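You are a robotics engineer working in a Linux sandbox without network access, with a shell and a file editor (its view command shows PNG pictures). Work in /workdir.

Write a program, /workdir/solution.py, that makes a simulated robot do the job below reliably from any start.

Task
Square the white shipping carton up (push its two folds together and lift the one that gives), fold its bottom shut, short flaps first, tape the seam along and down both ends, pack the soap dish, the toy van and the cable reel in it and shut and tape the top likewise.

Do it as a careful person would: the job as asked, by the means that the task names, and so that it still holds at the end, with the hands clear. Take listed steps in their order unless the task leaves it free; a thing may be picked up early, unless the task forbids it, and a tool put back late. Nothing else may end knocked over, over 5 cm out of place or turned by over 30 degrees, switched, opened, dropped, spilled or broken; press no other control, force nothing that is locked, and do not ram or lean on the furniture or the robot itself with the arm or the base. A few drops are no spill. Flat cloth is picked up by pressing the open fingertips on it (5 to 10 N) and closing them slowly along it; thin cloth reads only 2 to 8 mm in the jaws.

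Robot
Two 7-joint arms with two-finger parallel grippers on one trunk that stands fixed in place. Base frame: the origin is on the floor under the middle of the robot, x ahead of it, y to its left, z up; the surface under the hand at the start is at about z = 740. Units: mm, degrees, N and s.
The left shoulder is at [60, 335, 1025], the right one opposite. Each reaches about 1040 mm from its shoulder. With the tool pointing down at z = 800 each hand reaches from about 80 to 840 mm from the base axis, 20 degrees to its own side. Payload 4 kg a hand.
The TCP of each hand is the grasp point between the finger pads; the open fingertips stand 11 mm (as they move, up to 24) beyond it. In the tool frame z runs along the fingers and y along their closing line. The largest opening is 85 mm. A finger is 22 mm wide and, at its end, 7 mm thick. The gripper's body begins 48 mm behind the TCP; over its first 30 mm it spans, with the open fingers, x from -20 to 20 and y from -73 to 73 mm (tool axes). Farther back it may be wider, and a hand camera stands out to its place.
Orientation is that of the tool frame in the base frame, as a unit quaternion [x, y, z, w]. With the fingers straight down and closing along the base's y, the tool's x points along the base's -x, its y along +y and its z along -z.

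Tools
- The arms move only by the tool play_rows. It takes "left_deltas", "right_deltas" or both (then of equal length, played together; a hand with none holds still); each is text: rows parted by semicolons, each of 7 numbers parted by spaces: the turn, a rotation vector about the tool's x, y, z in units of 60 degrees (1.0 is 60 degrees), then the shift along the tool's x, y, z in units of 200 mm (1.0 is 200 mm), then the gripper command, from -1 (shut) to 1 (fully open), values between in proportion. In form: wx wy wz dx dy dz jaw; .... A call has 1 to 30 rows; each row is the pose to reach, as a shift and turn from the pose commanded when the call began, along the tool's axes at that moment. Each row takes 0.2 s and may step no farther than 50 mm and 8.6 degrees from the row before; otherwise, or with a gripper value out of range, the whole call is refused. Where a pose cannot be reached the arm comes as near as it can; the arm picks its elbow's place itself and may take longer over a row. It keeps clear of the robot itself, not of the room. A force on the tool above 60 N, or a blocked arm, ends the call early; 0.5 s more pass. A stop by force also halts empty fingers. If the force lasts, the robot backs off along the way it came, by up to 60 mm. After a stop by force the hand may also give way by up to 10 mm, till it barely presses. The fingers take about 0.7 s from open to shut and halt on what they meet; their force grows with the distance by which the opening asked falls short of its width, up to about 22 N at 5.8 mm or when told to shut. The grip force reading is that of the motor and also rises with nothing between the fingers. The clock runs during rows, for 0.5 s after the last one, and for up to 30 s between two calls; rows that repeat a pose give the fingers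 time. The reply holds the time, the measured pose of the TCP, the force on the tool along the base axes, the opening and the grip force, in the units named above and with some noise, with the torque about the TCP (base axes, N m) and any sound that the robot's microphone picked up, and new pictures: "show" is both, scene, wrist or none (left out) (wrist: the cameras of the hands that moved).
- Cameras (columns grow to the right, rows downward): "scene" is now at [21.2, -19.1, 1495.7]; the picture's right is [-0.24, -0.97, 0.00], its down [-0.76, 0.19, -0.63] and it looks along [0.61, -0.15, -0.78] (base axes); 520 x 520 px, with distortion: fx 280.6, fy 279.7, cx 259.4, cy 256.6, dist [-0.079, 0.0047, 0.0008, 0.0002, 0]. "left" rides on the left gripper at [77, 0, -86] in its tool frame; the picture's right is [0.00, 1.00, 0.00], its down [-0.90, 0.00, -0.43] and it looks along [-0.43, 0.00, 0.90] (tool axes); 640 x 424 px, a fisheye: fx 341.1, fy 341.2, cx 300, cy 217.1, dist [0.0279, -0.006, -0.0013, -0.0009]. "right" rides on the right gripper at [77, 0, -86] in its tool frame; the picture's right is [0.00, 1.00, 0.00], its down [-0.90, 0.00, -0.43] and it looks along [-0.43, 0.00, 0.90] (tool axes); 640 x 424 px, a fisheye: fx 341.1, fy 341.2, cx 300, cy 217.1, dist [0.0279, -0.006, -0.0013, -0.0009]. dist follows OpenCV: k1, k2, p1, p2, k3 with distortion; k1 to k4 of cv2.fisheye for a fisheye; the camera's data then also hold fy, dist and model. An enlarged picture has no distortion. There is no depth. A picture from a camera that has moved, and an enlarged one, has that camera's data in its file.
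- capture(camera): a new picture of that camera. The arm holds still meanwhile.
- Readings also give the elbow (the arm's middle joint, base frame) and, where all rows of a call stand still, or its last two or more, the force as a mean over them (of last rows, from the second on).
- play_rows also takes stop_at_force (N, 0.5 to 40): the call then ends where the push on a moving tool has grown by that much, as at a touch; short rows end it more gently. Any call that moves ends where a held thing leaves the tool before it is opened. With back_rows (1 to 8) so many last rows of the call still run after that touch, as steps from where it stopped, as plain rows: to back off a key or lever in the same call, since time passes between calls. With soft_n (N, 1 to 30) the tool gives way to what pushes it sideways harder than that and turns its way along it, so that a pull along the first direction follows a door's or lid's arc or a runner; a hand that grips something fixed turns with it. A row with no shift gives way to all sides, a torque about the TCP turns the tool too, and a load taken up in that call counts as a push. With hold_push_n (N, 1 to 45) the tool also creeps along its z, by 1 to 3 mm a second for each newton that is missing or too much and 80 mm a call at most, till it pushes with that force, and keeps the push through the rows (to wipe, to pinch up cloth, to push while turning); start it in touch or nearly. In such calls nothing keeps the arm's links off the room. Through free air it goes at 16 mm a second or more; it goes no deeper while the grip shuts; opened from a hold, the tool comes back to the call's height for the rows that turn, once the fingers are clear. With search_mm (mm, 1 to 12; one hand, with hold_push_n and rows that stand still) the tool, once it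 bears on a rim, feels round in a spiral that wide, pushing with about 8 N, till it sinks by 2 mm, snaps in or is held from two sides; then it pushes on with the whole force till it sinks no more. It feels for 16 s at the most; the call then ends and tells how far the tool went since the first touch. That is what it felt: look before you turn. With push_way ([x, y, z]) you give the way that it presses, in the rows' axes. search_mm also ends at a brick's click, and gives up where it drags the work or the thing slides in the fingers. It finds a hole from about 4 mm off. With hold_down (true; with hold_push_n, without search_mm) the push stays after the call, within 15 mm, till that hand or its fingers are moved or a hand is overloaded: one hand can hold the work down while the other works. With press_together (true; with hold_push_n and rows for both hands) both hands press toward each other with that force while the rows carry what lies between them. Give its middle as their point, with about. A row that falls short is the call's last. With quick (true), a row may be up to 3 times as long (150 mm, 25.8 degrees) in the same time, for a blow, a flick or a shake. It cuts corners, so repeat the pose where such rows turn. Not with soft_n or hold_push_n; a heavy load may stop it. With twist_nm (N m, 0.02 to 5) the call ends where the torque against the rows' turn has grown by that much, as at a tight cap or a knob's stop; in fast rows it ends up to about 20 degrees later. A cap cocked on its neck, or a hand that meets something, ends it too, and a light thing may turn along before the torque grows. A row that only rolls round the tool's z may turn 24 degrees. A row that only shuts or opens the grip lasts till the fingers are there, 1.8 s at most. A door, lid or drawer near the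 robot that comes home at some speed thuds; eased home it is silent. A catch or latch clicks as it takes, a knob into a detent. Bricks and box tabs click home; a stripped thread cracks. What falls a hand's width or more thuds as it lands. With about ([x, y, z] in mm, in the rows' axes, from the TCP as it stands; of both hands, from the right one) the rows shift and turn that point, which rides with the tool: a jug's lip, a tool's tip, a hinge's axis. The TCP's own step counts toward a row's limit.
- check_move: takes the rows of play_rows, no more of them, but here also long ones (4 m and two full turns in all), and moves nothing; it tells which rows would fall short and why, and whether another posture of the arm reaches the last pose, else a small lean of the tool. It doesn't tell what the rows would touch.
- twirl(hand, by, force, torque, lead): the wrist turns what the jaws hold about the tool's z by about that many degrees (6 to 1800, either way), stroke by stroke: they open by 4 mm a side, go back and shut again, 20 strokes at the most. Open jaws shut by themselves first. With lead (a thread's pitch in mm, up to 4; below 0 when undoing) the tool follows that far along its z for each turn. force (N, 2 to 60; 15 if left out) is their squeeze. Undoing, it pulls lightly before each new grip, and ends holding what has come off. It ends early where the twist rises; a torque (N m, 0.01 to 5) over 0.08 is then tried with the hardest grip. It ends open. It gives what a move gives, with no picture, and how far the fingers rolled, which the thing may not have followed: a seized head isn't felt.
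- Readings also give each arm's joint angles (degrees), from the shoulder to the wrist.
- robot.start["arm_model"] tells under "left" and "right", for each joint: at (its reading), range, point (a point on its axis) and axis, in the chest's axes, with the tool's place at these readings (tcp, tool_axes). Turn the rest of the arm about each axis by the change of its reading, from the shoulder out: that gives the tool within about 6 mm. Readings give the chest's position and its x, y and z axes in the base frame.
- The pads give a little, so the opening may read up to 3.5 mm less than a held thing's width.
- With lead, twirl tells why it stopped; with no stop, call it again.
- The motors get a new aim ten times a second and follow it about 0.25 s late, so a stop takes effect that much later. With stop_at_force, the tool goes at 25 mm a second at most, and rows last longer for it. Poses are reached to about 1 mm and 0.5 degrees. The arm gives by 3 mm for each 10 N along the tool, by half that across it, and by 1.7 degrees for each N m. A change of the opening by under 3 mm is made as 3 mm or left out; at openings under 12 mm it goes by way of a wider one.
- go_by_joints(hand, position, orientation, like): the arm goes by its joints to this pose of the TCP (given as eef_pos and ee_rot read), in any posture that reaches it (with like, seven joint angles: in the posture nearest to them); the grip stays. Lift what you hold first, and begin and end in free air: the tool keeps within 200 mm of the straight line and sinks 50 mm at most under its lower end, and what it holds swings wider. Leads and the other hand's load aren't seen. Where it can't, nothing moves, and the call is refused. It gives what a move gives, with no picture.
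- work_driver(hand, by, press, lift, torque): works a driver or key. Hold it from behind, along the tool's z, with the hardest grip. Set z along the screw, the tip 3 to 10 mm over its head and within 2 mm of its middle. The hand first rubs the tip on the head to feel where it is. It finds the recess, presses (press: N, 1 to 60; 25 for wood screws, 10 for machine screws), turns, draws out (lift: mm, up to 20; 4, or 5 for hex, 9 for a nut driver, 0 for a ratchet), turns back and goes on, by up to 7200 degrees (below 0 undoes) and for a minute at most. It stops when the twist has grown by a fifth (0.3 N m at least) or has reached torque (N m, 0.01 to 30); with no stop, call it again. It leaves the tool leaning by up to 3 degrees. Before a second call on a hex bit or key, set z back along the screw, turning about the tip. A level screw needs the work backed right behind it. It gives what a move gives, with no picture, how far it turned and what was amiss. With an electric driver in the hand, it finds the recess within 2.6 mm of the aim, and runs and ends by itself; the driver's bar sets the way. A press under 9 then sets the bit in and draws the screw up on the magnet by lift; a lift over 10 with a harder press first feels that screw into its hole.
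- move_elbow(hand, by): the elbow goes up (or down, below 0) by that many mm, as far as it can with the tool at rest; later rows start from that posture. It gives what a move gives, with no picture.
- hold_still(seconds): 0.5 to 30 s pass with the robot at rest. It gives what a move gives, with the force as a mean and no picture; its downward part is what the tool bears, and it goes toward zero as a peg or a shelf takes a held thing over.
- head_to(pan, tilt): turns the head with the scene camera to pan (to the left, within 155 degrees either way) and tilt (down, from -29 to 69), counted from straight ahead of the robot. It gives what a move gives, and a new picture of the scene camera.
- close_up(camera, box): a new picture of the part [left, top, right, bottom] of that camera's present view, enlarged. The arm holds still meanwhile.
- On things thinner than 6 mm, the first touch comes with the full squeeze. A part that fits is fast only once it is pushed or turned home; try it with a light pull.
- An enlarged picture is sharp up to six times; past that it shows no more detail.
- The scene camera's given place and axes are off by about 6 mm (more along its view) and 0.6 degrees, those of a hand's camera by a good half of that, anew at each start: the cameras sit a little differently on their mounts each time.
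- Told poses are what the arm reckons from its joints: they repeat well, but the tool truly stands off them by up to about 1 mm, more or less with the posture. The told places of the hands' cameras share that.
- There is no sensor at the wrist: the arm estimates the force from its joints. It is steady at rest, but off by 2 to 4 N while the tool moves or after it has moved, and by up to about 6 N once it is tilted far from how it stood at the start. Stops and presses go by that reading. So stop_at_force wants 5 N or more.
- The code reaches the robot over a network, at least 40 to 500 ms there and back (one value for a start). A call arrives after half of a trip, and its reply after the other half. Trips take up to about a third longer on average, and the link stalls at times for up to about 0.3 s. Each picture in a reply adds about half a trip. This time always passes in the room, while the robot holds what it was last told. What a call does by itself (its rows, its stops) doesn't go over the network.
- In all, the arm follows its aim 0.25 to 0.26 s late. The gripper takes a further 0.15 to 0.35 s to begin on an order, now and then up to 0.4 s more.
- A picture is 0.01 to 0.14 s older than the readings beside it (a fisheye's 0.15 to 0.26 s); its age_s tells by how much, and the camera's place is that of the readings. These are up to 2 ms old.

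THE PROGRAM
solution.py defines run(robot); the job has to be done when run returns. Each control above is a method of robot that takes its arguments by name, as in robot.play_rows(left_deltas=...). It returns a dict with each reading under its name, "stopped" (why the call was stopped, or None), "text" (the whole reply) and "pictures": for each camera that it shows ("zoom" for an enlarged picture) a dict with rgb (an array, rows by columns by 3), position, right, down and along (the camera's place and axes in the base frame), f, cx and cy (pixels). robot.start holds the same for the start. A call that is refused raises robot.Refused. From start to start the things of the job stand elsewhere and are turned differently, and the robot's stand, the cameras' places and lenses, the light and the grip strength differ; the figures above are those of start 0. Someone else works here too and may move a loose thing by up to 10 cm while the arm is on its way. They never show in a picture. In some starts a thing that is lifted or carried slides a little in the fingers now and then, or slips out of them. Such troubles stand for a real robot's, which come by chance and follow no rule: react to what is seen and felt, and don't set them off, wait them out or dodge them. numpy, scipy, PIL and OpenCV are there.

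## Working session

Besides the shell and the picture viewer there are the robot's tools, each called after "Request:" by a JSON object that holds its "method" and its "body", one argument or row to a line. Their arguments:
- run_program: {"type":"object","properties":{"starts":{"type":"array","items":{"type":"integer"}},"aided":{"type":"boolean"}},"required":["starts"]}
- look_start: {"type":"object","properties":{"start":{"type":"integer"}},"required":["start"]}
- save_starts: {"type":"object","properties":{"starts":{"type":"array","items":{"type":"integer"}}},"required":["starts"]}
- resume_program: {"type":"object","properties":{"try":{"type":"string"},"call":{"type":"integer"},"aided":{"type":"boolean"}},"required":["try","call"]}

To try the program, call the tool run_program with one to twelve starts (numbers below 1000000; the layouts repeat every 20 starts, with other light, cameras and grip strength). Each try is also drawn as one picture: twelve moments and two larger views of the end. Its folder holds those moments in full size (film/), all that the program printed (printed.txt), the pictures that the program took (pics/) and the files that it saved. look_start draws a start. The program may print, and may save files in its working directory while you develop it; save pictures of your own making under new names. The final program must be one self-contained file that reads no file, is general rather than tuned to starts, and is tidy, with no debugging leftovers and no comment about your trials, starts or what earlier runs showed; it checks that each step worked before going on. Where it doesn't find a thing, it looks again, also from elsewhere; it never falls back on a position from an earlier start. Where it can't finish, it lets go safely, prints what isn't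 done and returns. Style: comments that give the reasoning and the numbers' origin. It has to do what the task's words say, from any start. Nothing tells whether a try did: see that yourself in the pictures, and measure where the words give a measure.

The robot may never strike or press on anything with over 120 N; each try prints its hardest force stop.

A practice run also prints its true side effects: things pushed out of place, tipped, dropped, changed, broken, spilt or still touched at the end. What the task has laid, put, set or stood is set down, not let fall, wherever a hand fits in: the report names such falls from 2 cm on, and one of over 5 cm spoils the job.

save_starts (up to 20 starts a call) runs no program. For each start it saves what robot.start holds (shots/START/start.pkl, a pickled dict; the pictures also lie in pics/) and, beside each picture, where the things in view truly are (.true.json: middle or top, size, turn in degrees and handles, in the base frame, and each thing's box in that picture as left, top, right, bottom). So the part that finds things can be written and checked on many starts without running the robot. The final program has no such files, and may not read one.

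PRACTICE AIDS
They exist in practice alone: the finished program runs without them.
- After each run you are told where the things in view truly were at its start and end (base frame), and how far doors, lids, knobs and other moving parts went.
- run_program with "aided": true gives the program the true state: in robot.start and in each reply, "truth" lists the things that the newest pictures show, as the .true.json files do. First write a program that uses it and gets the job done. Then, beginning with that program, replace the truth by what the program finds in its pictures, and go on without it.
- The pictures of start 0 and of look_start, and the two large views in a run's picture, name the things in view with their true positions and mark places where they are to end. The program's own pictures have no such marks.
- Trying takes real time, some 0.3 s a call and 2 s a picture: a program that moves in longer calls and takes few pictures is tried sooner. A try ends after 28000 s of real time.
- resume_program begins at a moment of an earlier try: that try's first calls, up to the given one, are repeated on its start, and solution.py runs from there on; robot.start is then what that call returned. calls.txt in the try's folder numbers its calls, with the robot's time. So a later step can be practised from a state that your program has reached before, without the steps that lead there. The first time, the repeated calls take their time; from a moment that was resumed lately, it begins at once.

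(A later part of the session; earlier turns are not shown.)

```bash
cd /workdir; cat src/g_tape.py src/h_pack.py src/i_job.py; cat dev/hooks.py dev/build.sh
```

```text
# ---------------------------------------------------------------- taping

ROLLER = vec(141.5, -50.5, 0)   # its axle, in the gun's frame
ROLLER_RADIUS = 12
HANDLE = vec(-40, -17, 3)       # where the fingers close, just behind the roll
# Lifted there, the gun's 4 N turn it in the jaws till the handle rests against the hand.
DROOP, HELD_AT = 38, vec(-52, -17, -5)
GUN_HIGH = HIGH + 140           # the drooping nose hangs that far under the hand
# How far the held gun gives at its roller, in mm/N: along the handle, and across it.
GIVE = vec(1 / 1.5, 1 / 0.38)


class TapeGun:
    """The left hand works the gun while the right hand holds the flaps down."""

    def __init__(self, hands, scene, carton):
        self.hands, self.scene, self.carton = hands, scene, carton
        self.home = None

    def grasp_pose(self, place, height=0):
        origin, along, across = table_frame(place)
        point = origin + HANDLE @ [along, across, Z] + Z * (GUN_HALF + height)
        return Pose(point, tool_axes(-Z, -along), 55)

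    def lowering_pose(self, place, droop):
        """The upright hand's pose when the gun has that droop and its nose on the table."""
        origin, along, across = table_frame(place)
        nose = vec(150, 0, -GUN_HALF)
        point = origin + along * nose[0] + turn_by(droop * across) @ ((HELD_AT - nose) @ [along, across, Z])
        return Pose(point, tool_axes(-Z, -along), 0)

    def fetch(self):
        hands = self.hands
        place = self.home
        for _ in range(3):
            place = self.scene.approach(GUN, place, lambda place: {"left": self.grasp_pose(place, 190)._replace(opening=85)})
            hands.go({"left": self.grasp_pose(place, 45)})
            blocked = hands.go({"left": self.grasp_pose(place)}, stop_at_force=12)
            if not blocked and 18 < hands.grip("left", 0) < 26:     # the handle reads 22
                break
            hands.grip("left", 55)
        else:
            raise Trouble("the tape gun's handle was not caught")
        self.home = place
        hands.laden.add("left")
        hands.go(75, {"left": moved(hands.aim["left"], 150 * Z)})

    def put_back(self):
        """Nose first, and then down round the nose till the gun lies flat."""
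        hands = self.hands
        way = [{"left": self.lowering_pose(self.home, droop)} for droop in np.linspace(DROOP, 0, 7)]
        hands.travel(all_moved(way[0], 25 * Z), GUN_HIGH)
        hands.go(50, *way)
        hands.laden.discard("left")
        hands.grip("left", 55)
        hands.go({"left": moved(hands.aim["left"], 120 * Z)})

    def roller_at(self, u, z, pitch, push=(0, 0)):
        """The pose that puts the roller on the seam's line, u along it from the middle and
        z above the shut flaps. The gun points up by pitch from the way along the seam.
        Push is the force that the roller is to press with, along the seam and upward."""
        centre, along, across = self.carton.frame()
        c, s = cos_sin(pitch)
        gun = np.column_stack([along * c + Z * s, along * s - Z * c, across])
        force = along * push[0] + Z * push[1]
        roller = centre + along * u + Z * (SHUT + z) + gun[:, :2] @ (GIVE * (force @ gun[:, :2]))
        axes = gun @ turn_by(-DROOP * Y) @ tool_axes(-Z, -X)
        return {"left": Pose(roller + gun @ (HELD_AT - ROLLER), axes, 0)}

    def holder_at(self, u, z, aside=0, opening=60, place=None):
        """The right hand's fingertips, one on each long flap."""
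        centre, along, across = self.carton.frame(place)
        point = centre + along * u + Z * (SHUT + z) - across * aside
        return {"right": tips_at(point, tool_axes(-Z, along), opening)}

    def hold_down(self, u):
        """13 mm of overtravel gives 14 N, which shuts the flaps and pins the carton."""
        self.hands.go(self.holder_at(u, 50), 80, self.holder_at(u, 5), 30, self.holder_at(u, -13))
        if not 4 < self.hands.held_back("right")[2] < 16:
            raise Trouble("the flaps do not lie flat under the hand")

    def roll(self, spots, way, force):
        """Rolls over spots 20 mm apart. Tape comes off the roll with a rip at each; where
        none is heard, the roller presses harder. Returns how many stayed silent."""
        silent = 0
        for u, z, pitch in spots:
            self.hands.heard = ""
            for harder in (0, 1.2, 2.4, 3.6):
                self.hands.go(30, self.roller_at(u, z, pitch, np.multiply(way, force + harder)))
                if "rip" in self.hands.heard:
                    force += harder
                    break
            else:
                silent += 1
        return silent

    def lay_strip(self):
        """One strip: up the right end wall, along the seam and down the left end wall.

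        The gun has to trail: it stands at -70 degrees at first and at -140 in the end.
        The roller would catch on the card's edges, so it passes them without touching.
        """
        hands, at = self.hands, self.roller_at
        wall, top = END + CARD + ROLLER_RADIUS, ROLLER_RADIUS
        hands.travel(at(-wall - 45, -50, -70), GUN_HIGH)
        self.carton.approach(lambda place: self.holder_at(68, 130, opening=85, place=place))
        self.hold_down(68)
        hands.go(100, at(-wall - 8, -52, -70))
        silent = self.roll([(-wall, z, -70) for z in (-52, -30, -10)], (1, 0), 5.5)
        hands.go(30, at(-wall - 2, 8, -70), at(-110, 18, -70), at(-92, 18, -70))
        silent += self.roll([(u, top, -70) for u in (-90, -70, -50, -30)], (0, -1), 6.5)
        # The tape now holds the flaps. The right hand goes round the gun, to its other side.
        hands.go(60, self.holder_at(68, 10), 200, self.holder_at(68, 60),
                 self.holder_at(68, 60, 135), self.holder_at(-70, 60, 135))
        silent += self.roll([(u, top, -74 - 0.6 * (u + 20)) for u in range(-10, 71, 20)], (0, -1), 6.5)
        hands.go(self.holder_at(-70, 60))
        self.hold_down(-70)
        silent += self.roll([(90, top, -130)], (0, -1), 6.5)
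        hands.go(40, at(98, 19, -135), at(wall, 18, -140), at(wall + 8, 4, -140), at(wall + 6, -12, -140))
        silent += self.roll([(wall, z, -140) for z in (-12, -30, -52)], (-1, 0), 5.5)
        # Raising the handle brings the blade down on the tape.
        hands.heard = ""
        for pitch in (-132, -126, -120, -115):
            hands.go(30, at(wall, -54, pitch, (-3, 0)))
            if "snap" in hands.heard:
                break
        hands.go(60, at(wall + 35, -54, -125), 150, at(wall + 45, 70, -115))
        hands.go(60, self.holder_at(-70, 10), 200, self.holder_at(-70, 80))
        return silent

    def tape(self):
        self.hands.park("right")
        self.fetch()
        self.lay_strip()
        self.carton.shape = Box(self.carton.shape.centre, 90, 90)
        self.hands.park("right")
        self.put_back()


# ---------------------------------------------------------------- packing

FLOOR = 7       # the inside of the shut bottom, above the table

# For each of the goods: its width in the jaws, the fingertips' height above its foot, the
# hand's tilt toward its camera, where it is lowered (along and across the carton), the
# camera's heading there (from the carton's), and how far along it ends.
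Packing = namedtuple("Packing", "width tips tilt spot camera end")
# The hand's linkage is 136 mm wide, so upright it stays within 30 mm of the middle. The van
# pushes the dish on toward one end, and the reel gets to the other in a leaning hand. The
# van, the tallest, ends in the middle, where the short flaps don't dip.
PACKING = {DISH: Packing(54, 4, 0, (-28, -16), 90, -28),
           VAN: Packing(39, 7, 0, (28, -16), 90, 0),
           REEL: Packing(48, 6, 15, (60, 10), 205, 60)}


class Packer:
    """The right hand takes the goods from their board into the open carton."""

    def __init__(self, hands, scene, carton):
        self.hands, self.scene, self.carton = hands, scene, carton

    @staticmethod
    def holding(thing, foot, camera, opening):
        """The pose that holds a thing with the middle of its foot at a point."""
        how = PACKING[thing]
        axes = leaning(heading(camera), how.tilt, heading(camera))
        return {"right": Pose(foot + Z * (how.tips + fingertip(how.width)), axes, opening)}

    def grasp_poses(self, thing, place, height):
        """Of the two ways round, the one that turns the camera away from the carton."""
        foot = table_frame(place)[0] + Z * (BOARD + height)
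        away = heading_of(foot - self.carton.frame()[0])
        cameras = [away] if thing is REEL else [away + wrap(place[2] - away, 180) + half for half in (0, 180)]
        reached = [camera_side("right", foot, camera) for camera in cameras]
        camera = next((c for c, r in zip(cameras, reached) if abs(c - r) < 10), reached[0])
        return self.holding(thing, foot, camera, PACKING[thing].width + 18)

    def pick(self, thing, place):
        hands, width = self.hands, PACKING[thing].width
        place = self.scene.approach(thing, place, lambda place: self.grasp_poses(thing, place, 140))
        hands.go(self.grasp_poses(thing, place, 140), self.grasp_poses(thing, place, 45))
        blocked = hands.go(self.grasp_poses(thing, place, 0), stop_at_force=10)
        if blocked or not -9 < hands.grip("right", 0) - width < 4:
            hands.grip("right", width + 18)
            raise Trouble(f"the {thing.name} was not caught")
        hands.laden.add("right")

    def set_down(self, thing):
        hands, how = self.hands, PACKING[thing]

        def at(u, height, opening=0):
            origin, along, across = table_frame(self.carton.place)
            foot = origin + along * u + across * how.spot[1] + Z * (FLOOR + height)
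            return self.holding(thing, foot, self.carton.place[2] + how.camera, opening)

        hands.go(80, {"right": moved(hands.aim["right"], 50 * Z)})
        hands.travel(at(how.spot[0], 190))
        hands.go(120, at(how.spot[0], 45))
        hands.go(at(how.spot[0], 3), at(how.end, 3), at(how.end, -15), stop_at_force=7)
        hands.laden.discard("right")
        hands.grip("right", how.width + 10)
        hands.go(40, {"right": moved(hands.aim["right"], 30 * Z)}, 150, at(how.end, 190, how.width + 10))

    def pack(self, thing, place):
        self.pick(thing, place)
        self.set_down(thing)


# ---------------------------------------------------------------- the job

class Job:
    def __init__(self, robot):
        self.hands = Hands(robot)
        self.scene = Scene(self.hands)
        self.carton = Carton(self.hands, self.scene)
        self.gun = TapeGun(self.hands, self.scene, self.carton)
        self.packer = Packer(self.hands, self.scene, self.carton)
        self.turning_place = self.taping_place = self.fold_offset = self.goods = None

    def survey(self):
        """Finds the things, and bare table to work on."""
        flat = self.carton.place = self.scene.find(self.carton.shape, vec(420, 150, 90, 2))
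        view, = views = self.hands.look("scene")
        self.gun.home = self.seen_or_found(views, GUN, vec(460, 420, 0))
        self.goods = {thing: self.seen_or_found(views, thing, vec(500, -250, 0)) for thing in PACKING}
        # Turning needs the wrists 260 mm from the shoulders, and the carton square to them.
        spot = free_spot(view, flat, (455, 105), (455, 465), range(55, 136, 10), (80, 130, 150))
        self.turning_place = np.append(spot, 90)
        # For taping it stands aslant. Straighter, the gun's handle would meet the right arm;
        # more aslant, the left wrist would meet its shoulder. The gun needs room behind.
        spot = free_spot(view, flat, (410, 60), range(390, 451, 10), range(40, 131, 10), (100, 190, 120))
        self.taping_place = np.append(spot, np.interp(spot[1], (60, 130), (42, 49)))
        # The board may lie close to the right fold; the finger goes where there is room.
        origin, along, across = table_frame(flat)
        beside = origin + block(range(-295, -254, 5), range(-25, 26, 5), (0,)) @ [along, across, Z]
        self.fold_offset = min((0, 20, -20, 40, -40), key=lambda offset: clutter(
            view, flat, beside[None] + across * offset).sum())

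    def seen_or_found(self, views, thing, guess):
        place = locate(views, thing, guess, 280)
        return self.scene.find(thing, guess) if place is None else place

    def steps(self):
        carton, lying = self.carton, Tube.centre
        shut_and_tape = [("fold the short flaps", carton.fold_short_flaps),
                         ("move it to the taping place", lambda: carton.shift(self.taping_place)),
                         ("fold the long flaps", carton.shut_long_flaps),
                         ("tape the seam", self.gun.tape)]
        return [("find the things", self.survey),
                ("square the carton", lambda: carton.square(self.fold_offset)),
                ("move it to the turning place", lambda: carton.shift(self.turning_place)),
                ("stand it bottom up", lambda: carton.turn((lying, OPEN), (-38, 52), Box(OPEN, 0, 0))),
                *((f"{name} (bottom)", step) for name, step in shut_and_tape),
                ("move it back", lambda: carton.shift(self.turning_place)),
                ("turn it over", lambda: carton.turn((OPEN, lying, SHUT), (52, -38), Box(SHUT, 0, 0))),
                ("spread the top flaps", carton.spread_long_flaps),
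                ("make room", lambda: self.hands.park("left")),
                *((f"pack the {thing.name}", lambda thing=thing: self.packer.pack(thing, self.goods[thing]))
                  for thing in PACKING),
                *((f"{name} (top)", step) for name, step in shut_and_tape),
                ("take the hands away", lambda: self.hands.park(*HANDS))]


def run(robot):
    job = Job(robot)
    steps = job.steps()
    for number, (name, step) in enumerate(steps):
        try:
            step()
        except Trouble as trouble:
            print(f"Stopped: {trouble}. Not done: {'; '.join(n for n, _ in steps[number:])}.")
            return
    print("The carton is packed, and shut and taped at both ends.")


# ================= DEV HOOKS =================
import pickle, base64, time, traceback
np.set_printoptions(precision=1, suppress=True, linewidth=200)
LOG = open('log.txt', 'a')
TRUTH = {}
def log(*a):
    print(*a, file=LOG); LOG.flush()
def say(*a):
    print(*a); log(*a)
def f0(v): return '[' + ' '.join('%.0f' % x for x in v) + ']'
def f1(v): return '[' + ' '.join('%.1f' % x for x in v) + ']'
_call = Hands.call
NCALL = [0]; PICS = []; HH = []
def call(self, control, **a):
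    if not HH: HH.append(self)
    r = _call(self, control, **a); NCALL[0] += 1
    t = r.get('truth')
    if t:
        for th in (t['things'] if isinstance(t, dict) else t): TRUTH[th['name'].replace('white shipping carton ', '')] = th
    extra = [l for l in r['text'].split('\n') if not l.startswith(('time', 'left_', 'right_', 'chest', 'head')) and 'joints allow' not in l and 'stops so far' not in l and 'picture' not in l]
    if extra and control != 'capture': log('   TEXT', NCALL[0], ' / '.join(extra)[:260])
    if control == 'capture': PICS.append(r['pictures'][a['camera']])
    return r
Hands.call = call
_go = Hands.go
def go(self, *s, **o):
    import sys
    who = sys._getframe(1).f_code.co_name
    try: return _go(self, *s, **o)
    finally:
        used = [h for h in HANDS if any(h in x for x in s if isinstance(x, dict))]
        log(NCALL[0], 't%.0f' % self.readings['time'], who, *('| %s p%s e%s F%s M%s w%.0f q%s' % (h[0].upper(), f0(self.read(h, 'eef_pos')), f1(self.held_back(h)), f1(self.read(h, 'force')), f1(self.read(h, 'moment')), self.read(h, 'grip_width'), f0(self.read(h, 'joint angles'))) for h in used))
Hands.go = go
def true_place(thing):
    if thing.name == 'carton':
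        i = TRUTH.get('inside')
        if not i: return None
        yaw = i['yaw'] + 180; top = vec(*i['top'])
        if isinstance(thing, Tube):
            return vec(*(top + 45 * heading(yaw - 90))[:2], wrap(yaw), TRUTH.get('left wall', {}).get('now', 0))
        yaw = wrap(yaw - 70, 180) + 70; th = TRUTH.get('left wall', {}).get('now', 90)
        return vec(*(top - 72 * cos_sin(th)[0] * heading(yaw))[:2], yaw)
    t = TRUTH.get('blue tape gun' if thing is GUN else thing.name)
    return vec(*t['centre'][:2], t['yaw']) if t else None
_locate = locate; NLOC = [0]
def locate(views, thing, guess, reach):
    place, share = refine(views, thing, search(views, thing, guess, reach)); t = true_place(thing); NLOC[0] += 1
    log('  LOC', NLOC[0], thing.name, len(views), 'guess', f0(guess), 'seen', f1(place), '%.2f' % share, *(('true', f1(t), 'err', f1(place[:len(t)] - t[:len(place)])) if t is not None else ()))
    pickle.dump(dict(pics=[v.camera for v in views], thing=(type(thing).__name__, thing.name, {k: v for k, v in vars(thing).items() if k in ('centre', 'short', 'long')}), guess=guess, reach=reach, true=t, truth=dict(TRUTH)), open('loc%03d.pkl' % NLOC[0], 'wb'))
    return place if share > thing.enough else None
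def state(job):
    c = job.carton; s = c.shape
    return dict(aim={h: tuple(p) for h, p in job.hands.aim.items()}, laden=job.hands.laden, place=c.place, shape=None if isinstance(s, Tube) else (s.centre, s.short, s.long), home=job.gun.home, W=job.turning_place, T=job.taping_place, off=job.fold_offset, goods=job.goods and {t.name: p for t, p in job.goods.items()})
def restore(job, d):
    job.hands.aim = {h: Pose(*p) for h, p in d['aim'].items()}; job.hands.laden = d['laden']; job.carton.place = d['place']
    job.carton.shape = Tube() if d['shape'] is None else Box(*d['shape']); job.gun.home = d['home']; job.turning_place = d['W']; job.taping_place = d['T']; job.fold_offset = d['off']
    job.goods = {t: d['goods'][t.name] for t in PACKING}
def summary(job):
    TRUTH.clear(); job.hands.call('capture', camera='scene'); o = ''
    for k, t in sorted(TRUTH.items()):
        if 'now' in t and abs(t['now']) > 3 and k not in ('right wall', 'back wall'): o += '%s=%.0f ' % (''.join(w[0] for w in k.split()), t['now'])
    t = true_place(job.carton.shape)
    if t is not None and job.carton.place is not None: o += 'err' + f0(job.carton.place[:3] - t[:3])
    return o
def run(robot):
    job = Job(robot); steps = job.steps(); first = 0
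    if RESUME:
        first, d = pickle.loads(base64.b64decode(RESUME)); restore(job, d)
    if CUSTOM: steps = CUSTOM(job, steps)
    for number, (name, step) in enumerate(steps):
        if number < first: continue
        if number >= STOP: break
        log('==', number, name)
        try: step()
        except Exception as trouble:
            say('FAIL', number, name, type(trouble).__name__, str(trouble)[:200]); log(traceback.format_exc())
            if not isinstance(trouble, Trouble): print(traceback.format_exc()[-600:])
            log(summary(job)); return
        s = summary(job); log('-- done', number, 'call', NCALL[0], 't%.0f' % job.hands.readings['time'], s)
        pickle.dump((number + 1, state(job), job.hands.readings['time']), open('state%02d.pkl' % (number + 1), 'wb'))
    say('END t%.0f' % job.hands.readings['time'])
RESUME = None; STOP = 99; CUSTOM = None
#!/bin/bash
# build.sh [final] | build.sh [extra python lines...]
cd /workdir; cat src/?_*.py > /tmp/final.py
if [ "$1" = final ]; then cp /tmp/final.py solution.py; else cat /tmp/final.py dev/hooks.py > solution.py; for l in "$@"; do if [ -f "$l" ]; then cat "$l"; else echo "$l"; fi >> solution.py; done; fi
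python3 -m py_compile solution.py && wc -l /tmp/final.py
```

```bash
cd /workdir; sed -n '/== 7/,/== 8/p' runs/039_start12/log.txt | cut -c1-330
```

```text
== 7 tape the seam (bottom)
76 t183 travel | R p[400 -331 1099] e[-0.1 -0.6 -0.9] F[-1.0 1.9 0.6] M[-0.3 -0.1 0.2] w0 q[8 3 9 93 -1 83 1]
77 t186 travel | L p[382 458 961] e[0.8 0.4 -0.6] F[-1.2 -0.5 -0.3] M[0.1 -0.0 0.2] w85 q[-17 11 6 111 -1 58 -162]
  LOC 13 tape gun 1 guess [420 478 5] seen [413.7 469.4 5.6] 1.00 true [417.0 470.0 5.0] err [-3.3 -0.6 0.6]
80 t189 fetch | L p[376 449 817] e[0.7 0.1 -0.2] F[-0.7 0.6 -0.2] M[-0.0 -0.2 0.1] w55 q[-16 26 6 125 -5 29 -159]
81 t192 fetch | L p[375 449 772] e[-0.2 0.4 0.1] F[-0.5 0.3 0.1] M[-0.0 -0.2 0.0] w55 q[-15 33 7 127 -11 20 -153]
82 t194 grip | L p[376 449 772] e[0.0 0.4 -0.3] F[-0.8 0.2 -0.8] M[-0.1 -0.2 0.1] w22 q[-15 33 7 127 -12 20 -153]
84 t198 fetch | L p[376 449 922] e[0.1 0.2 0.1] F[0.3 0.0 -5.7] M[0.1 0.2 0.1] w22 q[-8 14 16 117 -5 50 -160]
86 t207 travel | L p[229 -96 1035] e[-1.7 0.1 -0.7] F[0.2 1.4 -3.9] M[-0.1 -0.1 -0.1] w22 q[53 20 -58 123 83 71 -103]
87 t211 travel | R p[460 138 1056] e[1.7 -0.3 -0.4] F[-1.9 0.6 -0.1] M[-0.3 -0.3 0.1] w85 q[47 47 -8 34 6 99 -7]
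  LOC 14 carton 1 guess [410 90 45] seen [407.5 83.1 46.3] 0.89 true [411.7 88.5 47.0] err [-4.2 -5.4 -0.7]
90 t215 hold_down | R p[458 133 930] e[3.3 0.6 9.7] F[-1.6 -0.6 16.0] M[-0.2 -0.1 0.4] w64 q[45 46 -9 58 7 75 -7]
91 t216 lay_strip | L p[257 -80 1034] e[-0.9 0.0 0.2] F[-0.1 1.0 -4.5] M[-0.1 -0.2 -0.0] w22 q[48 18 -57 125 84 66 -103]
92 t218 roll | L p[272 -64 1037] e[-0.7 0.8 -0.1] F[-0.8 0.8 -5.0] M[-0.1 -0.4 0.0] w22 q[43 15 -57 127 85 62 -101]
93 t219 roll | L p[274 -63 1037] e[-0.5 -0.2 -0.4] F[-1.2 1.0 -5.2] M[-0.3 -0.4 -0.1] w22 q[43 14 -57 128 85 61 -101]
94 t220 roll | L p[276 -61 1038] e[-0.7 0.1 -0.3] F[-0.9 0.7 -4.8] M[-0.2 -0.5 0.1] w22 q[42 14 -57 128 85 60 -101]
95 t221 roll | L p[279 -58 1039] e[-0.1 0.4 -0.4] F[-1.3 1.1 -4.8] M[-0.2 -0.4 0.0] w22 q[41 13 -57 128 85 59 -100]
96 t222 roll | L p[272 -65 1059] e[-0.6 0.0 -0.0] F[-1.1 2.1 -4.6] M[-0.0 -0.3 -0.2] w22 q[40 11 -58 125 80 59 -95]
97 t223 roll | L p[275 -62 1059] e[-0.3 0.8 -0.2] F[-1.3 0.9 -4.4] M[-0.1 -0.4 0.1] w22 q[40 10 -58 125 80 58 -95]
98 t224 roll | L p[276 -60 1060] e[-0.4 0.4 -0.7] F[-1.9 1.3 -4.4] M[-0.2 -0.5 -0.0] w22 q[39 10 -58 126 80 57 -94]
99 t225 roll | L p[279 -58 1060] e[-0.3 0.5 -0.6] F[-1.8 0.7 -5.1] M[0.2 -0.6 0.0] w22 q[38 9 -58 126 80 57 -94]
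100 t226 roll | L p[272 -65 1079] e[-1.0 0.1 0.2] F[-0.8 1.4 -4.8] M[-0.1 -0.4 -0.1] w22 q[38 8 -58 122 76 57 -89]
101 t227 roll | L p[274 -63 1080] e[-0.4 -0.1 -0.1] F[-1.0 2.0 -3.6] M[-0.2 -0.1 0.1] w22 q[37 7 -58 123 76 56 -89]
102 t228 roll | L p[277 -60 1080] e[-0.1 0.3 -0.4] F[-1.0 1.6 -3.8] M[0.0 -0.2 0.1] w22 q[36 6 -58 123 76 55 -88]
103 t229 roll | L p[279 -58 1080] e[-0.3 0.4 -0.8] F[-1.9 1.4 -3.8] M[-0.0 -0.3 -0.0] w22 q[36 6 -58 123 75 54 -88]
104 t232 lay_strip | L p[279 -57 1104] e[-0.8 0.2 0.1] F[-0.9 0.9 -4.5] M[-0.1 -0.3 0.0] w22 q[33 2 -57 120 70 51 -80]
105 t233 roll | L p[278 -59 1091] e[-0.1 0.3 -0.5] F[-0.8 1.7 -3.0] M[-0.0 -0.2 -0.1] w22 q[35 4 -58 122 73 53 -84]
106 t234 roll | L p[278 -59 1090] e[-0.6 0.6 -0.1] F[-0.8 1.8 -3.2] M[-0.1 -0.2 0.0] w22 q[35 4 -58 122 73 53 -85]
107 t235 roll | L p[277 -60 1090] e[-0.3 -0.1 0.1] F[-0.4 1.9 -3.2] M[-0.1 0.1 0.2] w22 q[35 5 -58 122 73 54 -85]
108 t236 roll | L p[277 -60 1088] e[-0.0 0.4 -0.1] F[-0.2 2.1 -3.2] M[-0.1 0.1 -0.0] w22 q[36 5 -58 122 74 54 -85]
109 t238 roll | L p[292 -44 1091] e[-0.0 0.7 -0.4] F[-1.3 2.0 -4.7] M[-0.2 -0.5 -0.1] w22 q[31 0 -55 124 72 47 -81]
110 t239 roll | L p[292 -45 1090] e[-0.0 0.4 -0.2] F[-1.0 2.4 -3.9] M[-0.2 -0.2 -0.0] w22 q[31 1 -55 124 72 47 -82]
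111 t240 roll | L p[291 -46 1089] e[-0.3 -0.2 -0.3] F[0.1 2.6 -3.6] M[-0.2 -0.1 -0.2] w22 q[32 1 -56 124 73 48 -82]
112 t241 roll | L p[290 -46 1088] e[-0.8 0.3 0.2] F[0.2 2.8 -3.3] M[-0.2 -0.1 -0.2] w22 q[32 1 -56 124 73 48 -83]
113 t242 roll | L p[306 -30 1091] e[-0.4 0.1 -0.1] F[0.0 1.9 -3.6] M[-0.1 -0.3 -0.1] w22 q[28 -3 -52 126 70 41 -78]
114 t243 roll | L p[306 -31 1090] e[-0.1 0.0 -0.7] F[0.1 1.7 -3.5] M[-0.1 -0.1 0.1] w22 q[28 -3 -52 126 71 41 -79]
115 t244 roll | L p[304 -32 1090] e[-0.8 -0.5 0.5] F[0.4 1.5 -3.2] M[-0.0 -0.0 -0.2] w22 q[29 -2 -52 126 71 41 -79]
116 t245 roll | L p[305 -32 1088] e[-0.1 0.0 -0.3] F[0.5 1.8 -3.2] M[-0.1 -0.1 -0.1] w22 q[29 -2 -53 126 72 42 -80]
117 t247 roll | L p[320 -16 1092] e[0.0 -0.2 -0.0] F[-0.9 1.8 -4.6] M[-0.2 -0.3 0.0] w22 q[26 -6 -48 127 70 35 -75]
118 t248 roll | L p[319 -17 1090] e[-0.5 -0.8 -1.0] F[-0.1 2.1 -4.2] M[-0.2 -0.1 -0.0] w22 q[26 -5 -49 127 70 36 -76]
119 t249 roll | L p[319 -17 1088] e[0.2 -0.2 -1.0] F[-0.2 2.0 -3.7] M[-0.3 -0.1 0.0] w22 q[26 -5 -49 128 71 36 -76]
120 t250 roll | L p[318 -18 1087] e[-0.5 -1.0 -1.3] F[-0.5 1.5 -3.8] M[0.1 -0.1 0.1] w22 q[27 -5 -49 128 72 36 -77]
   TEXT 121 stopped in row 5 (right hand): the held thing left the tool; the commanded pose is now the measured one
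122 t254 lay_strip | R p[457 -61 994] e[0.1 -0.4 0.1] F[-0.9 0.8 1.7] M[-0.2 -0.1 0.0] w61 q[27 26 -10 83 5 71 8]
123 t258 roll | L p[356 22 1106] e[-0.5 -0.2 -0.9] F[-1.3 1.4 -4.4] M[-0.0 -0.2 0.1] w22 q[35 -13 -18 129 42 16 -42]
124 t259 roll | L p[356 22 1106] e[0.1 -0.3 -0.5] F[-1.5 2.5 -4.4] M[-0.2 -0.5 -0.0] w22 q[35 -13 -18 129 42 16 -42]
125 t260 roll | L p[356 22 1105] e[0.1 0.2 -0.4] F[-1.1 2.4 -4.1] M[-0.3 -0.1 -0.1] w22 q[35 -13 -19 129 43 16 -42]
126 t261 roll | L p[356 21 1104] e[-0.1 -0.5 -0.8] F[-1.1 2.2 -4.3] M[-0.2 -0.3 -0.1] w22 q[34 -13 -19 129 43 16 -43]
127 t264 roll | L p[400 66 1117] e[0.1 -1.8 -0.3] F[-0.9 1.8 -5.1] M[-0.1 -0.5 0.1] w22 q[74 -18 34 128 13 15 -5]
128 t265 roll | L p[400 67 1115] e[0.5 -1.1 -1.3] F[-0.8 2.5 -4.6] M[-0.2 -0.3 -0.1] w22 q[74 -18 34 128 13 15 -5]
129 t266 roll | L p[400 67 1115] e[0.1 -1.2 -0.4] F[-0.7 2.3 -4.2] M[-0.2 -0.2 -0.1] w22 q[74 -18 34 128 13 15 -5]
130 t267 roll | L p[400 67 1114] e[0.4 -1.3 -0.5] F[-0.8 2.6 -4.4] M[-0.2 -0.3 -0.0] w22 q[75 -18 34 128 13 15 -5]
131 t270 roll | L p[445 114 1118] e[0.8 0.1 -0.3] F[-1.7 2.2 -5.5] M[-0.2 -0.6 0.2] w22 q[97 -30 64 124 8 21 7]
132 t272 roll | L p[445 113 1117] e[0.9 -0.8 -0.2] F[-1.5 3.0 -5.3] M[-0.2 -0.4 -0.1] w22 q[97 -30 64 124 8 21 7]
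133 t273 roll | L p[445 114 1116] e[0.8 -0.1 0.0] F[-1.4 3.0 -4.6] M[-0.1 -0.5 0.1] w22 q[97 -30 64 124 8 21 7]
134 t274 roll | L p[446 114 1115] e[0.6 -0.6 -0.2] F[-1.6 3.1 -4.4] M[-0.2 -0.4 -0.1] w22 q[97 -30 64 124 8 20 7]
135 t277 roll | L p[488 158 1108] e[1.0 -1.5 -0.3] F[-1.6 3.6 -7.0] M[-0.5 -0.6 0.1] w22 q[106 -44 77 116 10 29 10]
136 t278 roll | L p[488 159 1108] e[0.1 -0.9 -0.1] F[-1.7 3.7 -6.7] M[-0.4 -0.4 0.0] w22 q[106 -44 77 117 10 29 10]
137 t279 roll | L p[489 160 1107] e[0.8 -0.8 0.5] F[-1.9 3.9 -6.0] M[-0.3 -0.8 -0.1] w22 q[106 -44 77 116 10 29 10]
138 t280 roll | L p[489 160 1105] e[0.5 -0.9 -0.4] F[-1.8 4.1 -5.5] M[-0.2 -0.5 0.1] w22 q[106 -45 77 117 10 29 10]
139 t282 roll | L p[529 201 1091] e[0.8 -1.2 -0.2] F[-2.1 2.5 -5.2] M[-0.1 -0.6 0.1] w22 q[110 -56 84 108 9 38 12]
140 t283 roll | L p[530 202 1089] e[0.9 -1.1 0.2] F[-1.6 2.3 -5.1] M[-0.1 -0.4 0.0] w22 q[110 -57 84 108 9 38 13]
141 t284 roll | L p[530 203 1087] e[0.5 -0.7 -0.3] F[-1.2 3.0 -5.3] M[-0.1 -0.4 0.2] w22 q[110 -57 84 108 9 38 13]
142 t285 roll | L p[531 204 1086] e[0.7 -0.6 -0.3] F[-1.7 2.5 -6.3] M[-0.3 -0.7 0.0] w22 q[110 -57 85 108 9 38 13]
143 t286 lay_strip | R p[359 32 994] e[0.1 -0.4 0.1] F[-0.8 0.4 1.9] M[-0.1 -0.1 0.1] w61 q[42 25 -13 85 6 71 -10]
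144 t289 hold_down | R p[360 33 931] e[0.7 0.6 10.3] F[-2.7 -1.8 21.8] M[-0.3 -0.2 0.2] w62 q[42 29 -12 92 7 60 -10]
145 t291 roll | L p[546 220 1087] e[0.7 -1.0 -0.2] F[-1.7 4.0 -6.2] M[-0.4 -0.5 0.1] w22 q[111 -59 86 104 9 42 14]
146 t292 roll | L p[547 220 1085] e[0.7 -1.0 -0.6] F[-1.4 3.8 -5.9] M[-0.2 -0.5 0.0] w22 q[111 -59 86 104 9 42 14]
147 t292 roll | L p[548 221 1084] e[1.0 -0.9 -0.0] F[-1.8 3.5 -5.8] M[-0.1 -0.5 0.3] w22 q[111 -60 86 104 9 42 14]
148 t293 roll | L p[548 222 1082] e[-0.1 -0.9 -0.0] F[-1.6 3.1 -5.4] M[-0.3 -0.5 0.1] w22 q[111 -60 86 104 10 41 14]
149 t297 lay_strip | L p[583 258 1052] e[0.1 -1.1 -0.5] F[-0.6 3.4 -4.6] M[0.0 -0.5 0.0] w22 q[114 -69 91 94 8 50 16]
150 t298 roll | L p[573 248 1058] e[0.1 -1.3 -0.1] F[-0.4 3.3 -4.7] M[0.1 -0.3 -0.0] w22 q[114 -68 90 97 8 48 15]
151 t299 roll | L p[572 246 1060] e[0.6 -1.3 0.2] F[-0.6 2.9 -5.2] M[-0.0 -0.4 0.1] w22 q[114 -68 90 97 8 48 15]
152 t300 roll | L p[571 245 1060] e[0.7 -1.2 -0.5] F[-1.0 3.6 -4.9] M[0.1 -0.6 0.1] w22 q[114 -68 90 97 8 48 15]
153 t301 roll | L p[570 244 1062] e[1.0 -1.5 0.5] F[-0.7 3.7 -5.5] M[-0.0 -0.3 -0.0] w22 q[114 -68 90 97 8 48 14]
154 t302 roll | L p[574 247 1040] e[0.8 -1.6 -0.2] F[-0.2 3.0 -4.9] M[-0.1 -0.4 -0.0] w22 q[114 -70 91 98 9 47 16]
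155 t303 roll | L p[573 246 1041] e[1.0 -1.6 -0.7] F[0.4 3.4 -5.9] M[-0.0 -0.5 -0.2] w22 q[114 -70 91 98 9 46 16]
156 t304 roll | L p[571 245 1042] e[0.2 -1.0 -0.2] F[1.1 3.3 -6.2] M[-0.2 -0.4 -0.3] w22 q[114 -70 91 98 9 46 16]
157 t305 roll | L p[570 244 1044] e[0.6 -1.2 -0.1] F[0.6 3.4 -6.4] M[-0.1 -0.3 -0.1] w22 q[114 -69 91 98 9 46 15]
158 t307 roll | L p[573 248 1017] e[0.4 -1.3 -1.0] F[-1.8 2.5 -5.0] M[0.1 -0.4 0.2] w22 q[114 -72 93 99 10 45 17]
159 t308 roll | L p[572 246 1019] e[0.5 -1.1 -0.2] F[-1.7 3.0 -5.7] M[-0.1 -0.5 0.2] w22 q[114 -72 92 99 10 45 17]
160 t309 roll | L p[571 245 1021] e[0.9 -1.3 0.1] F[-1.9 3.0 -6.0] M[-0.2 -0.5 0.1] w22 q[114 -72 92 99 10 45 17]
161 t310 roll | L p[570 244 1021] e[0.7 -0.8 -0.6] F[-2.4 2.6 -6.2] M[-0.0 -0.4 0.2] w22 q[114 -72 92 100 10 45 17]
162 t311 lay_strip | L p[560 234 1030] e[0.3 -1.1 -0.3] F[-1.8 3.6 -6.5] M[-0.2 -0.6 0.0] w22 q[113 -66 91 104 12 40 17]
163 t312 lay_strip | L p[547 221 1040] e[0.5 -0.5 -0.2] F[-0.9 4.5 -6.6] M[-0.3 -0.5 -0.2] w22 q[112 -62 89 108 14 36 16]
164 t314 lay_strip | L p[535 207 1048] e[1.8 -0.2 0.1] F[2.4 6.0 -7.4] M[0.1 -0.8 -0.4] w22 q[110 -56 88 113 15 31 16]
165 t315 lay_strip | L p[524 196 1053] e[2.6 0.3 0.4] F[3.4 6.0 -5.8] M[0.2 -1.1 -0.6] w22 q[110 -52 86 116 17 27 16]
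166 t318 lay_strip | L p[558 232 1174] e[0.4 -0.4 -0.7] F[-1.7 2.4 -5.2] M[-0.0 -0.5 -0.1] w22 q[108 -48 79 95 11 50 14]
   TEXT 167 stopped in row 4 (right hand): the held thing left the tool; the commanded pose is now the measured one
168 t321 lay_strip | R p[359 32 1013] e[0.1 -0.3 -0.5] F[-1.5 -0.6 0.7] M[0.1 -0.2 0.1] w60 q[42 24 -13 82 6 74 -9]
169 t324 travel | R p[399 -330 1100] e[-0.6 -0.5 0.4] F[-1.2 0.8 1.6] M[-0.1 -0.1 0.1] w60 q[8 3 9 93 -0 84 1]
171 t332 travel | L p[422 451 906] e[0.6 -2.4 -2.4] F[0.2 -0.3 -5.2] M[0.1 0.2 0.1] w22 q[138 -21 154 112 12 50 -175]
172 t337 put_back | L p[367 445 771] e[3.7 -2.9 7.2] F[-1.9 -1.6 18.8] M[-0.2 -0.2 0.1] w22 q[148 -33 170 130 16 17 -176]
173 t339 grip | L p[367 444 771] e[3.6 -3.0 7.4] F[-1.6 -0.1 -1.2] M[0.1 -0.5 0.1] w56 q[148 -33 170 130 16 17 -176]
175 t342 put_back | L p[365 445 882] e[1.1 -2.8 -1.8] F[-0.3 -0.9 -1.5] M[0.2 -0.1 -0.1] w56 q[141 -17 163 123 7 41 -168]
-- done 7 call 176 t342 bbf=53 fbf=53 lbf=89 lw=87 rbf=91 err[-3 -3 -1]
== 8 move it back
```

```bash
cd /workdir; sed -n '/== 7/,/== 8/p' runs/039_start0/log.txt | cut -c1-250; ls runs/039_start0 runs/039_start0/film; ls runs/039_start0/pics | head -80
```

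```text
== 7 tape the seam (bottom)
75 t174 travel | R p[401 -331 1100] e[0.8 -1.0 0.1] F[0.3 -0.6 0.0] M[0.1 0.1 0.0] w0 q[-21 5 -22 92 2 84 -1]
77 t182 travel | L p[480 343 962] e[-0.3 -0.4 -0.1] F[0.0 -1.2 -1.2] M[0.1 0.0 0.1] w85 q[-39 31 -57 97 28 68 144]
  LOC 13 tape gun 1 guess [517 368 12] seen [514.8 354.8 10.8] 0.96 true [515.0 356.0 11.0] err [-0.2 -1.2 -0.2]
80 t185 fetch | L p[478 330 817] e[-0.3 -0.8 -0.1] F[-0.2 -0.2 0.6] M[0.0 -0.0 0.2] w55 q[-30 42 -45 109 41 47 131]
81 t188 fetch | L p[478 330 772] e[-0.2 -0.6 -0.4] F[-0.4 -1.1 0.2] M[0.2 -0.1 0.2] w55 q[-27 47 -40 110 46 41 127]
82 t190 grip | L p[478 330 772] e[-0.3 -0.3 -0.4] F[-1.2 0.4 0.2] M[0.1 -0.2 0.3] w22 q[-27 47 -40 110 46 41 127]
84 t193 fetch | L p[478 330 922] e[-0.3 -0.5 0.3] F[0.9 -1.3 -2.4] M[0.1 0.3 -0.1] w22 q[-36 34 -55 101 30 62 140]
85 t201 travel | L p[230 -116 1035] e[-1.4 0.6 -0.1] F[0.6 1.0 -3.1] M[-0.1 0.0 -0.0] w22 q[-58 -14 -145 122 74 37 -92]
86 t204 travel | R p[469 105 1055] e[-1.2 -0.3 -0.7] F[-0.3 -0.8 0.4] M[0.0 0.0 -0.1] w85 q[36 46 -34 41 24 98 -15]
  LOC 14 carton 1 guess [420 60 42] seen [418.7 69.6 43.9] 0.84 true [414.5 64.6 44.0] err [4.2 5.0 -0.1]
89 t208 hold_down | R p[467 117 931] e[-0.4 0.2 9.9] F[-1.2 -1.0 15.4] M[-0.3 0.0 0.1] w62 q[34 49 -33 59 25 77 -18]
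90 t210 lay_strip | L p[261 -88 1034] e[-1.5 -0.2 0.5] F[0.8 0.0 -4.0] M[-0.1 0.1 -0.2] w22 q[-61 -12 -144 126 80 36 -96]
   TEXT 91 heard: rip
91 t211 roll | L p[273 -76 1039] e[-5.4 -3.4 1.8] F[-3.6 -5.5 -3.2] M[-0.8 0.7 -0.1] w23 q[-61 -9 -142 128 84 33 -97]
   TEXT 92 heard: rip
92 t212 roll | L p[273 -75 1059] e[-4.8 -2.1 0.5] F[-4.2 -2.8 -3.8] M[-0.6 0.8 -0.2] w23 q[-60 -6 -142 126 77 36 -89]
   TEXT 93 heard: rip
93 t214 roll | L p[273 -74 1080] e[-4.7 -1.8 1.1] F[-2.7 -4.1 -3.6] M[-0.5 0.9 -0.1] w23 q[-59 -3 -142 123 73 39 -83]
94 t216 lay_strip | L p[284 -66 1104] e[-1.3 -0.3 0.6] F[0.1 -0.9 -3.6] M[0.1 0.0 -0.0] w22 q[-58 -0 -141 121 70 43 -75]
   TEXT 95 heard: rip
95 t218 roll | L p[282 -68 1094] e[-2.5 -0.8 2.9] F[0.6 0.0 5.6] M[0.5 0.0 -0.0] w22 q[-57 -2 -141 122 71 42 -78]
   TEXT 96 heard: rip
96 t219 roll | L p[297 -54 1095] e[-1.8 -0.9 3.2] F[0.2 -0.2 3.8] M[0.2 -0.5 -0.1] w22 q[-58 -0 -139 124 74 41 -77]
   TEXT 97 heard: rip
97 t221 roll | L p[311 -40 1095] e[-2.1 -0.5 3.1] F[0.4 -0.6 3.6] M[0.2 -0.5 -0.2] w22 q[-58 2 -137 125 76 40 -77]
   TEXT 98 heard: rip
98 t222 roll | L p[325 -26 1095] e[-1.9 -0.9 3.1] F[0.2 -0.8 3.1] M[0.2 -0.4 -0.1] w22 q[-59 4 -135 127 78 39 -76]
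   TEXT 99 stopped in row 3 (right hand): the held thing left the tool; the commanded pose is now the measured one
100 t227 lay_strip | R p[462 -77 994] e[-0.1 -0.7 0.2] F[0.5 0.3 1.2] M[-0.1 0.1 0.0] w60 q[8 30 -39 84 19 73 -4]
101 t229 roll | L p[364 10 1111] e[-1.6 -1.1 4.0] F[0.1 0.6 -4.5] M[-0.1 -0.1 -0.1] w22 q[-60 17 -129 127 75 34 -67]
102 t230 roll | L p[364 10 1110] e[-1.1 -0.6 3.9] F[0.8 0.1 -3.9] M[0.0 0.0 -0.1] w22 q[-60 17 -129 127 76 34 -67]
103 t231 roll | L p[363 10 1110] e[-1.8 -0.7 4.4] F[0.1 0.6 -3.1] M[0.0 -0.0 -0.1] w22 q[-61 17 -129 127 76 34 -68]
104 t232 roll | L p[363 10 1110] e[-1.4 -0.6 5.2] F[-0.1 0.5 -1.7] M[0.1 -0.1 -0.1] w22 q[-61 17 -129 127 76 34 -68]
   TEXT 105 heard: rip
105 t235 roll | L p[409 54 1120] e[-1.1 -0.8 3.3] F[1.0 -1.3 -2.8] M[0.2 0.0 -0.1] w22 q[-59 33 -121 124 68 33 -53]
106 t238 roll | L p[455 98 1124] e[-1.0 -1.3 6.0] F[-0.4 0.4 -2.3] M[-0.0 -0.1 -0.0] w22 q[-57 49 -117 118 61 39 -40]
107 t238 roll | L p[455 97 1123] e[-1.6 -1.9 6.1] F[0.9 0.0 -2.2] M[0.1 0.0 -0.1] w22 q[-57 49 -117 118 62 38 -40]
108 t239 roll | L p[456 98 1122] e[-0.8 -1.3 6.6] F[0.3 0.0 -1.6] M[0.0 -0.1 -0.0] w22 q[-57 49 -117 118 62 38 -40]
109 t240 roll | L p[456 98 1122] e[-1.4 -1.7 7.5] F[0.4 0.0 -0.8] M[-0.0 -0.1 -0.0] w22 q[-58 49 -117 118 62 38 -40]
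   TEXT 110 heard: rip, rip
110 t243 roll | L p[500 140 1116] e[-1.2 -1.6 7.1] F[-1.1 -1.5 -0.8] M[0.1 -0.0 0.2] w22 q[-56 64 -115 110 54 45 -29]
   TEXT 111 heard: rip
111 t246 roll | L p[543 182 1100] e[-1.1 -1.2 9.0] F[-2.2 -1.4 1.3] M[-0.2 0.0 0.3] w22 q[-55 76 -114 101 49 53 -21]
112 t247 lay_strip | R p[368 21 994] e[-0.6 -0.4 0.1] F[1.2 -0.5 1.4] M[0.1 0.2 -0.0] w60 q[24 29 -39 85 19 73 -21]
113 t250 hold_down | R p[368 21 931] e[-0.2 -0.2 10.5] F[-3.4 -3.6 21.1] M[-0.1 0.0 0.1] w62 q[24 33 -38 92 22 63 -24]
   TEXT 114 heard: rip
114 t252 roll | L p[562 200 1097] e[-0.8 -1.1 9.7] F[0.6 -0.9 1.4] M[-0.0 0.1 0.1] w22 q[-54 78 -115 96 48 56 -18]
115 t255 lay_strip | L p[602 237 1062] e[0.7 -1.5 9.3] F[0.2 -1.3 -3.1] M[0.3 -0.1 0.3] w22 q[-53 87 -114 86 44 63 -11]
116 t256 roll | L p[591 227 1068] e[0.0 -1.4 9.7] F[1.1 -0.2 -2.3] M[0.5 -0.1 -0.1] w22 q[-54 86 -114 89 44 61 -13]
117 t257 roll | L p[589 226 1069] e[-0.2 -1.5 9.3] F[-0.1 -1.5 -2.5] M[0.6 -0.3 0.1] w22 q[-54 86 -114 89 44 60 -13]
118 t258 roll | L p[588 225 1071] e[-0.1 -1.2 10.0] F[0.5 -1.1 -1.9] M[0.6 -0.2 0.1] w22 q[-54 85 -114 90 44 60 -14]
119 t259 roll | L p[588 224 1071] e[0.7 -0.6 9.6] F[1.7 -0.3 -0.7] M[0.7 -0.2 0.0] w22 q[-54 85 -114 90 44 60 -14]
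   TEXT 120 heard: rip
120 t260 roll | L p[590 226 1050] e[-0.3 -1.8 9.2] F[-0.9 -1.3 -2.9] M[0.5 -0.2 0.2] w22 q[-54 88 -113 90 46 60 -13]
121 t262 roll | L p[591 227 1027] e[0.2 -1.3 9.0] F[0.3 -1.2 -1.3] M[0.7 -0.1 0.1] w22 q[-54 90 -111 92 47 59 -12]
122 t263 roll | L p[590 226 1029] e[0.4 -1.5 9.4] F[0.3 -1.5 -0.8] M[0.8 -0.0 0.0] w22 q[-54 89 -111 92 47 59 -12]
123 t264 roll | L p[589 225 1030] e[1.2 -0.9 9.5] F[1.8 -0.1 -1.8] M[0.6 -0.1 -0.1] w22 q[-54 89 -111 92 47 58 -12]
124 t264 roll | L p[589 224 1031] e[1.8 -0.7 9.3] F[2.2 0.8 -1.1] M[0.8 -0.3 -0.1] w22 q[-54 89 -111 92 47 58 -12]
125 t266 lay_strip | L p[576 213 1039] e[-0.5 -1.9 8.5] F[-0.5 -0.9 -4.0] M[0.3 -0.1 0.0] w22 q[-55 85 -111 97 50 55 -13]
126 t267 lay_strip | L p[564 201 1048] e[0.6 -1.0 8.4] F[-0.5 -1.1 -2.8] M[0.4 -0.1 -0.0] w22 q[-55 81 -111 101 54 53 -16]
   TEXT 127 heard: snap
127 t269 lay_strip | L p[550 188 1056] e[0.3 -0.4 8.2] F[1.5 1.4 -3.4] M[0.3 -0.3 -0.1] w22 q[-56 76 -111 106 57 49 -19]
128 t271 lay_strip | L p[573 210 1183] e[-2.0 -2.8 8.7] F[-0.6 -0.8 -4.4] M[0.1 -0.2 0.1] w22 q[-53 66 -120 87 49 64 -13]
   TEXT 129 stopped in row 3 (right hand): the held thing left the tool; the commanded pose is now the measured one
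130 t274 lay_strip | R p[368 20 1014] e[-0.2 -0.7 0.1] F[0.1 -0.4 -1.3] M[0.0 0.0 0.0] w60 q[24 28 -40 82 18 76 -20]
131 t277 travel | R p[399 -330 1100] e[-0.7 -0.1 -0.4] F[-0.3 1.1 -0.5] M[-0.2 0.2 0.0] w60 q[-18 4 -19 92 1 83 -1]
132 t282 travel | L p[528 340 917] e[4.8 1.0 8.6] F[-0.6 -0.8 -4.7] M[-0.1 0.1 0.1] w22 q[-40 51 -75 93 52 76 126]
133 t287 put_back | L p[476 331 772] e[9.0 3.1 8.3] F[0.5 -0.6 -1.1] M[-0.0 -0.4 0.1] w22 q[-38 58 -62 112 67 56 110]
134 t289 grip | L p[476 332 772] e[9.0 3.3 8.5] F[0.6 -0.7 0.7] M[0.1 -0.0 0.0] w55 q[-38 58 -62 112 67 56 110]
136 t291 put_back | L p[473 330 893] e[5.8 1.5 8.6] F[0.4 -0.2 -0.6] M[0.0 0.1 -0.1] w55 q[-44 48 -76 106 52 68 120]
-- done 7 call 137 t291 bbf=90 fbf=90 lbf=90 lw=87 rbf=91 err[4 5 -0]
== 8 move it back
runs/039_start0:
calls.txt
film
film.png
loc001.pkl
loc002.pkl
loc003.pkl
loc004.pkl
loc005.pkl
loc006.pkl
loc007.pkl
loc008.pkl
loc009.pkl
loc010.pkl
loc011.pkl
loc012.pkl
loc013.pkl
loc014.pkl
loc015.pkl
loc016.pkl
log.txt
pics
printed.txt
solution.py
state01.pkl
state02.pkl
state03.pkl
state04.pkl
state05.pkl
state06.pkl
state07.pkl
state08.pkl
state09.pkl
state10.pkl

runs/039_start0/film:
00_0s.png
01_10s.png
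02_39s.png
03_66s.png
04_81s.png
05_100s.png
06_135s.png
07_168s.png
08_201s.png
09_250s.png
10_330s.png
11_349s.png
000_left.json
000_left.png
000_right.json
000_right.png
000_scene.json
000_scene.png
003_scene.json
003_scene.png
005_scene.json
005_scene.png
007_scene.json
007_scene.png
008_scene.json
008_scene.png
012_left.json
012_left.png
013_right.json
013_right.png
035_scene.json
035_scene.png
037_scene.json
037_scene.png
038_scene.json
038_scene.png
041_left.json
041_left.png
043_right.json
043_right.png
048_scene.json
048_scene.png
052_left.json
052_left.png
053_right.json
053_right.png
061_scene.json
061_scene.png
065_left.json
065_left.png
066_right.json
066_right.png
072_scene.json
072_scene.png
076_left.json
076_left.png
077_right.json
077_right.png
082_scene.json
082_scene.png
085_left.json
085_left.png
086_right.json
086_right.png
095_scene.json
095_scene.png
101_left.json
101_left.png
112_right.json
112_right.png
167_scene.json
167_scene.png
173_left.json
173_left.png
174_right.json
174_right.png
179_scene.json
179_scene.png
182_left.json
182_left.png
183_right.json
183_right.png
194_scene.json
194_scene.png
196_scene.json
196_scene.png
```

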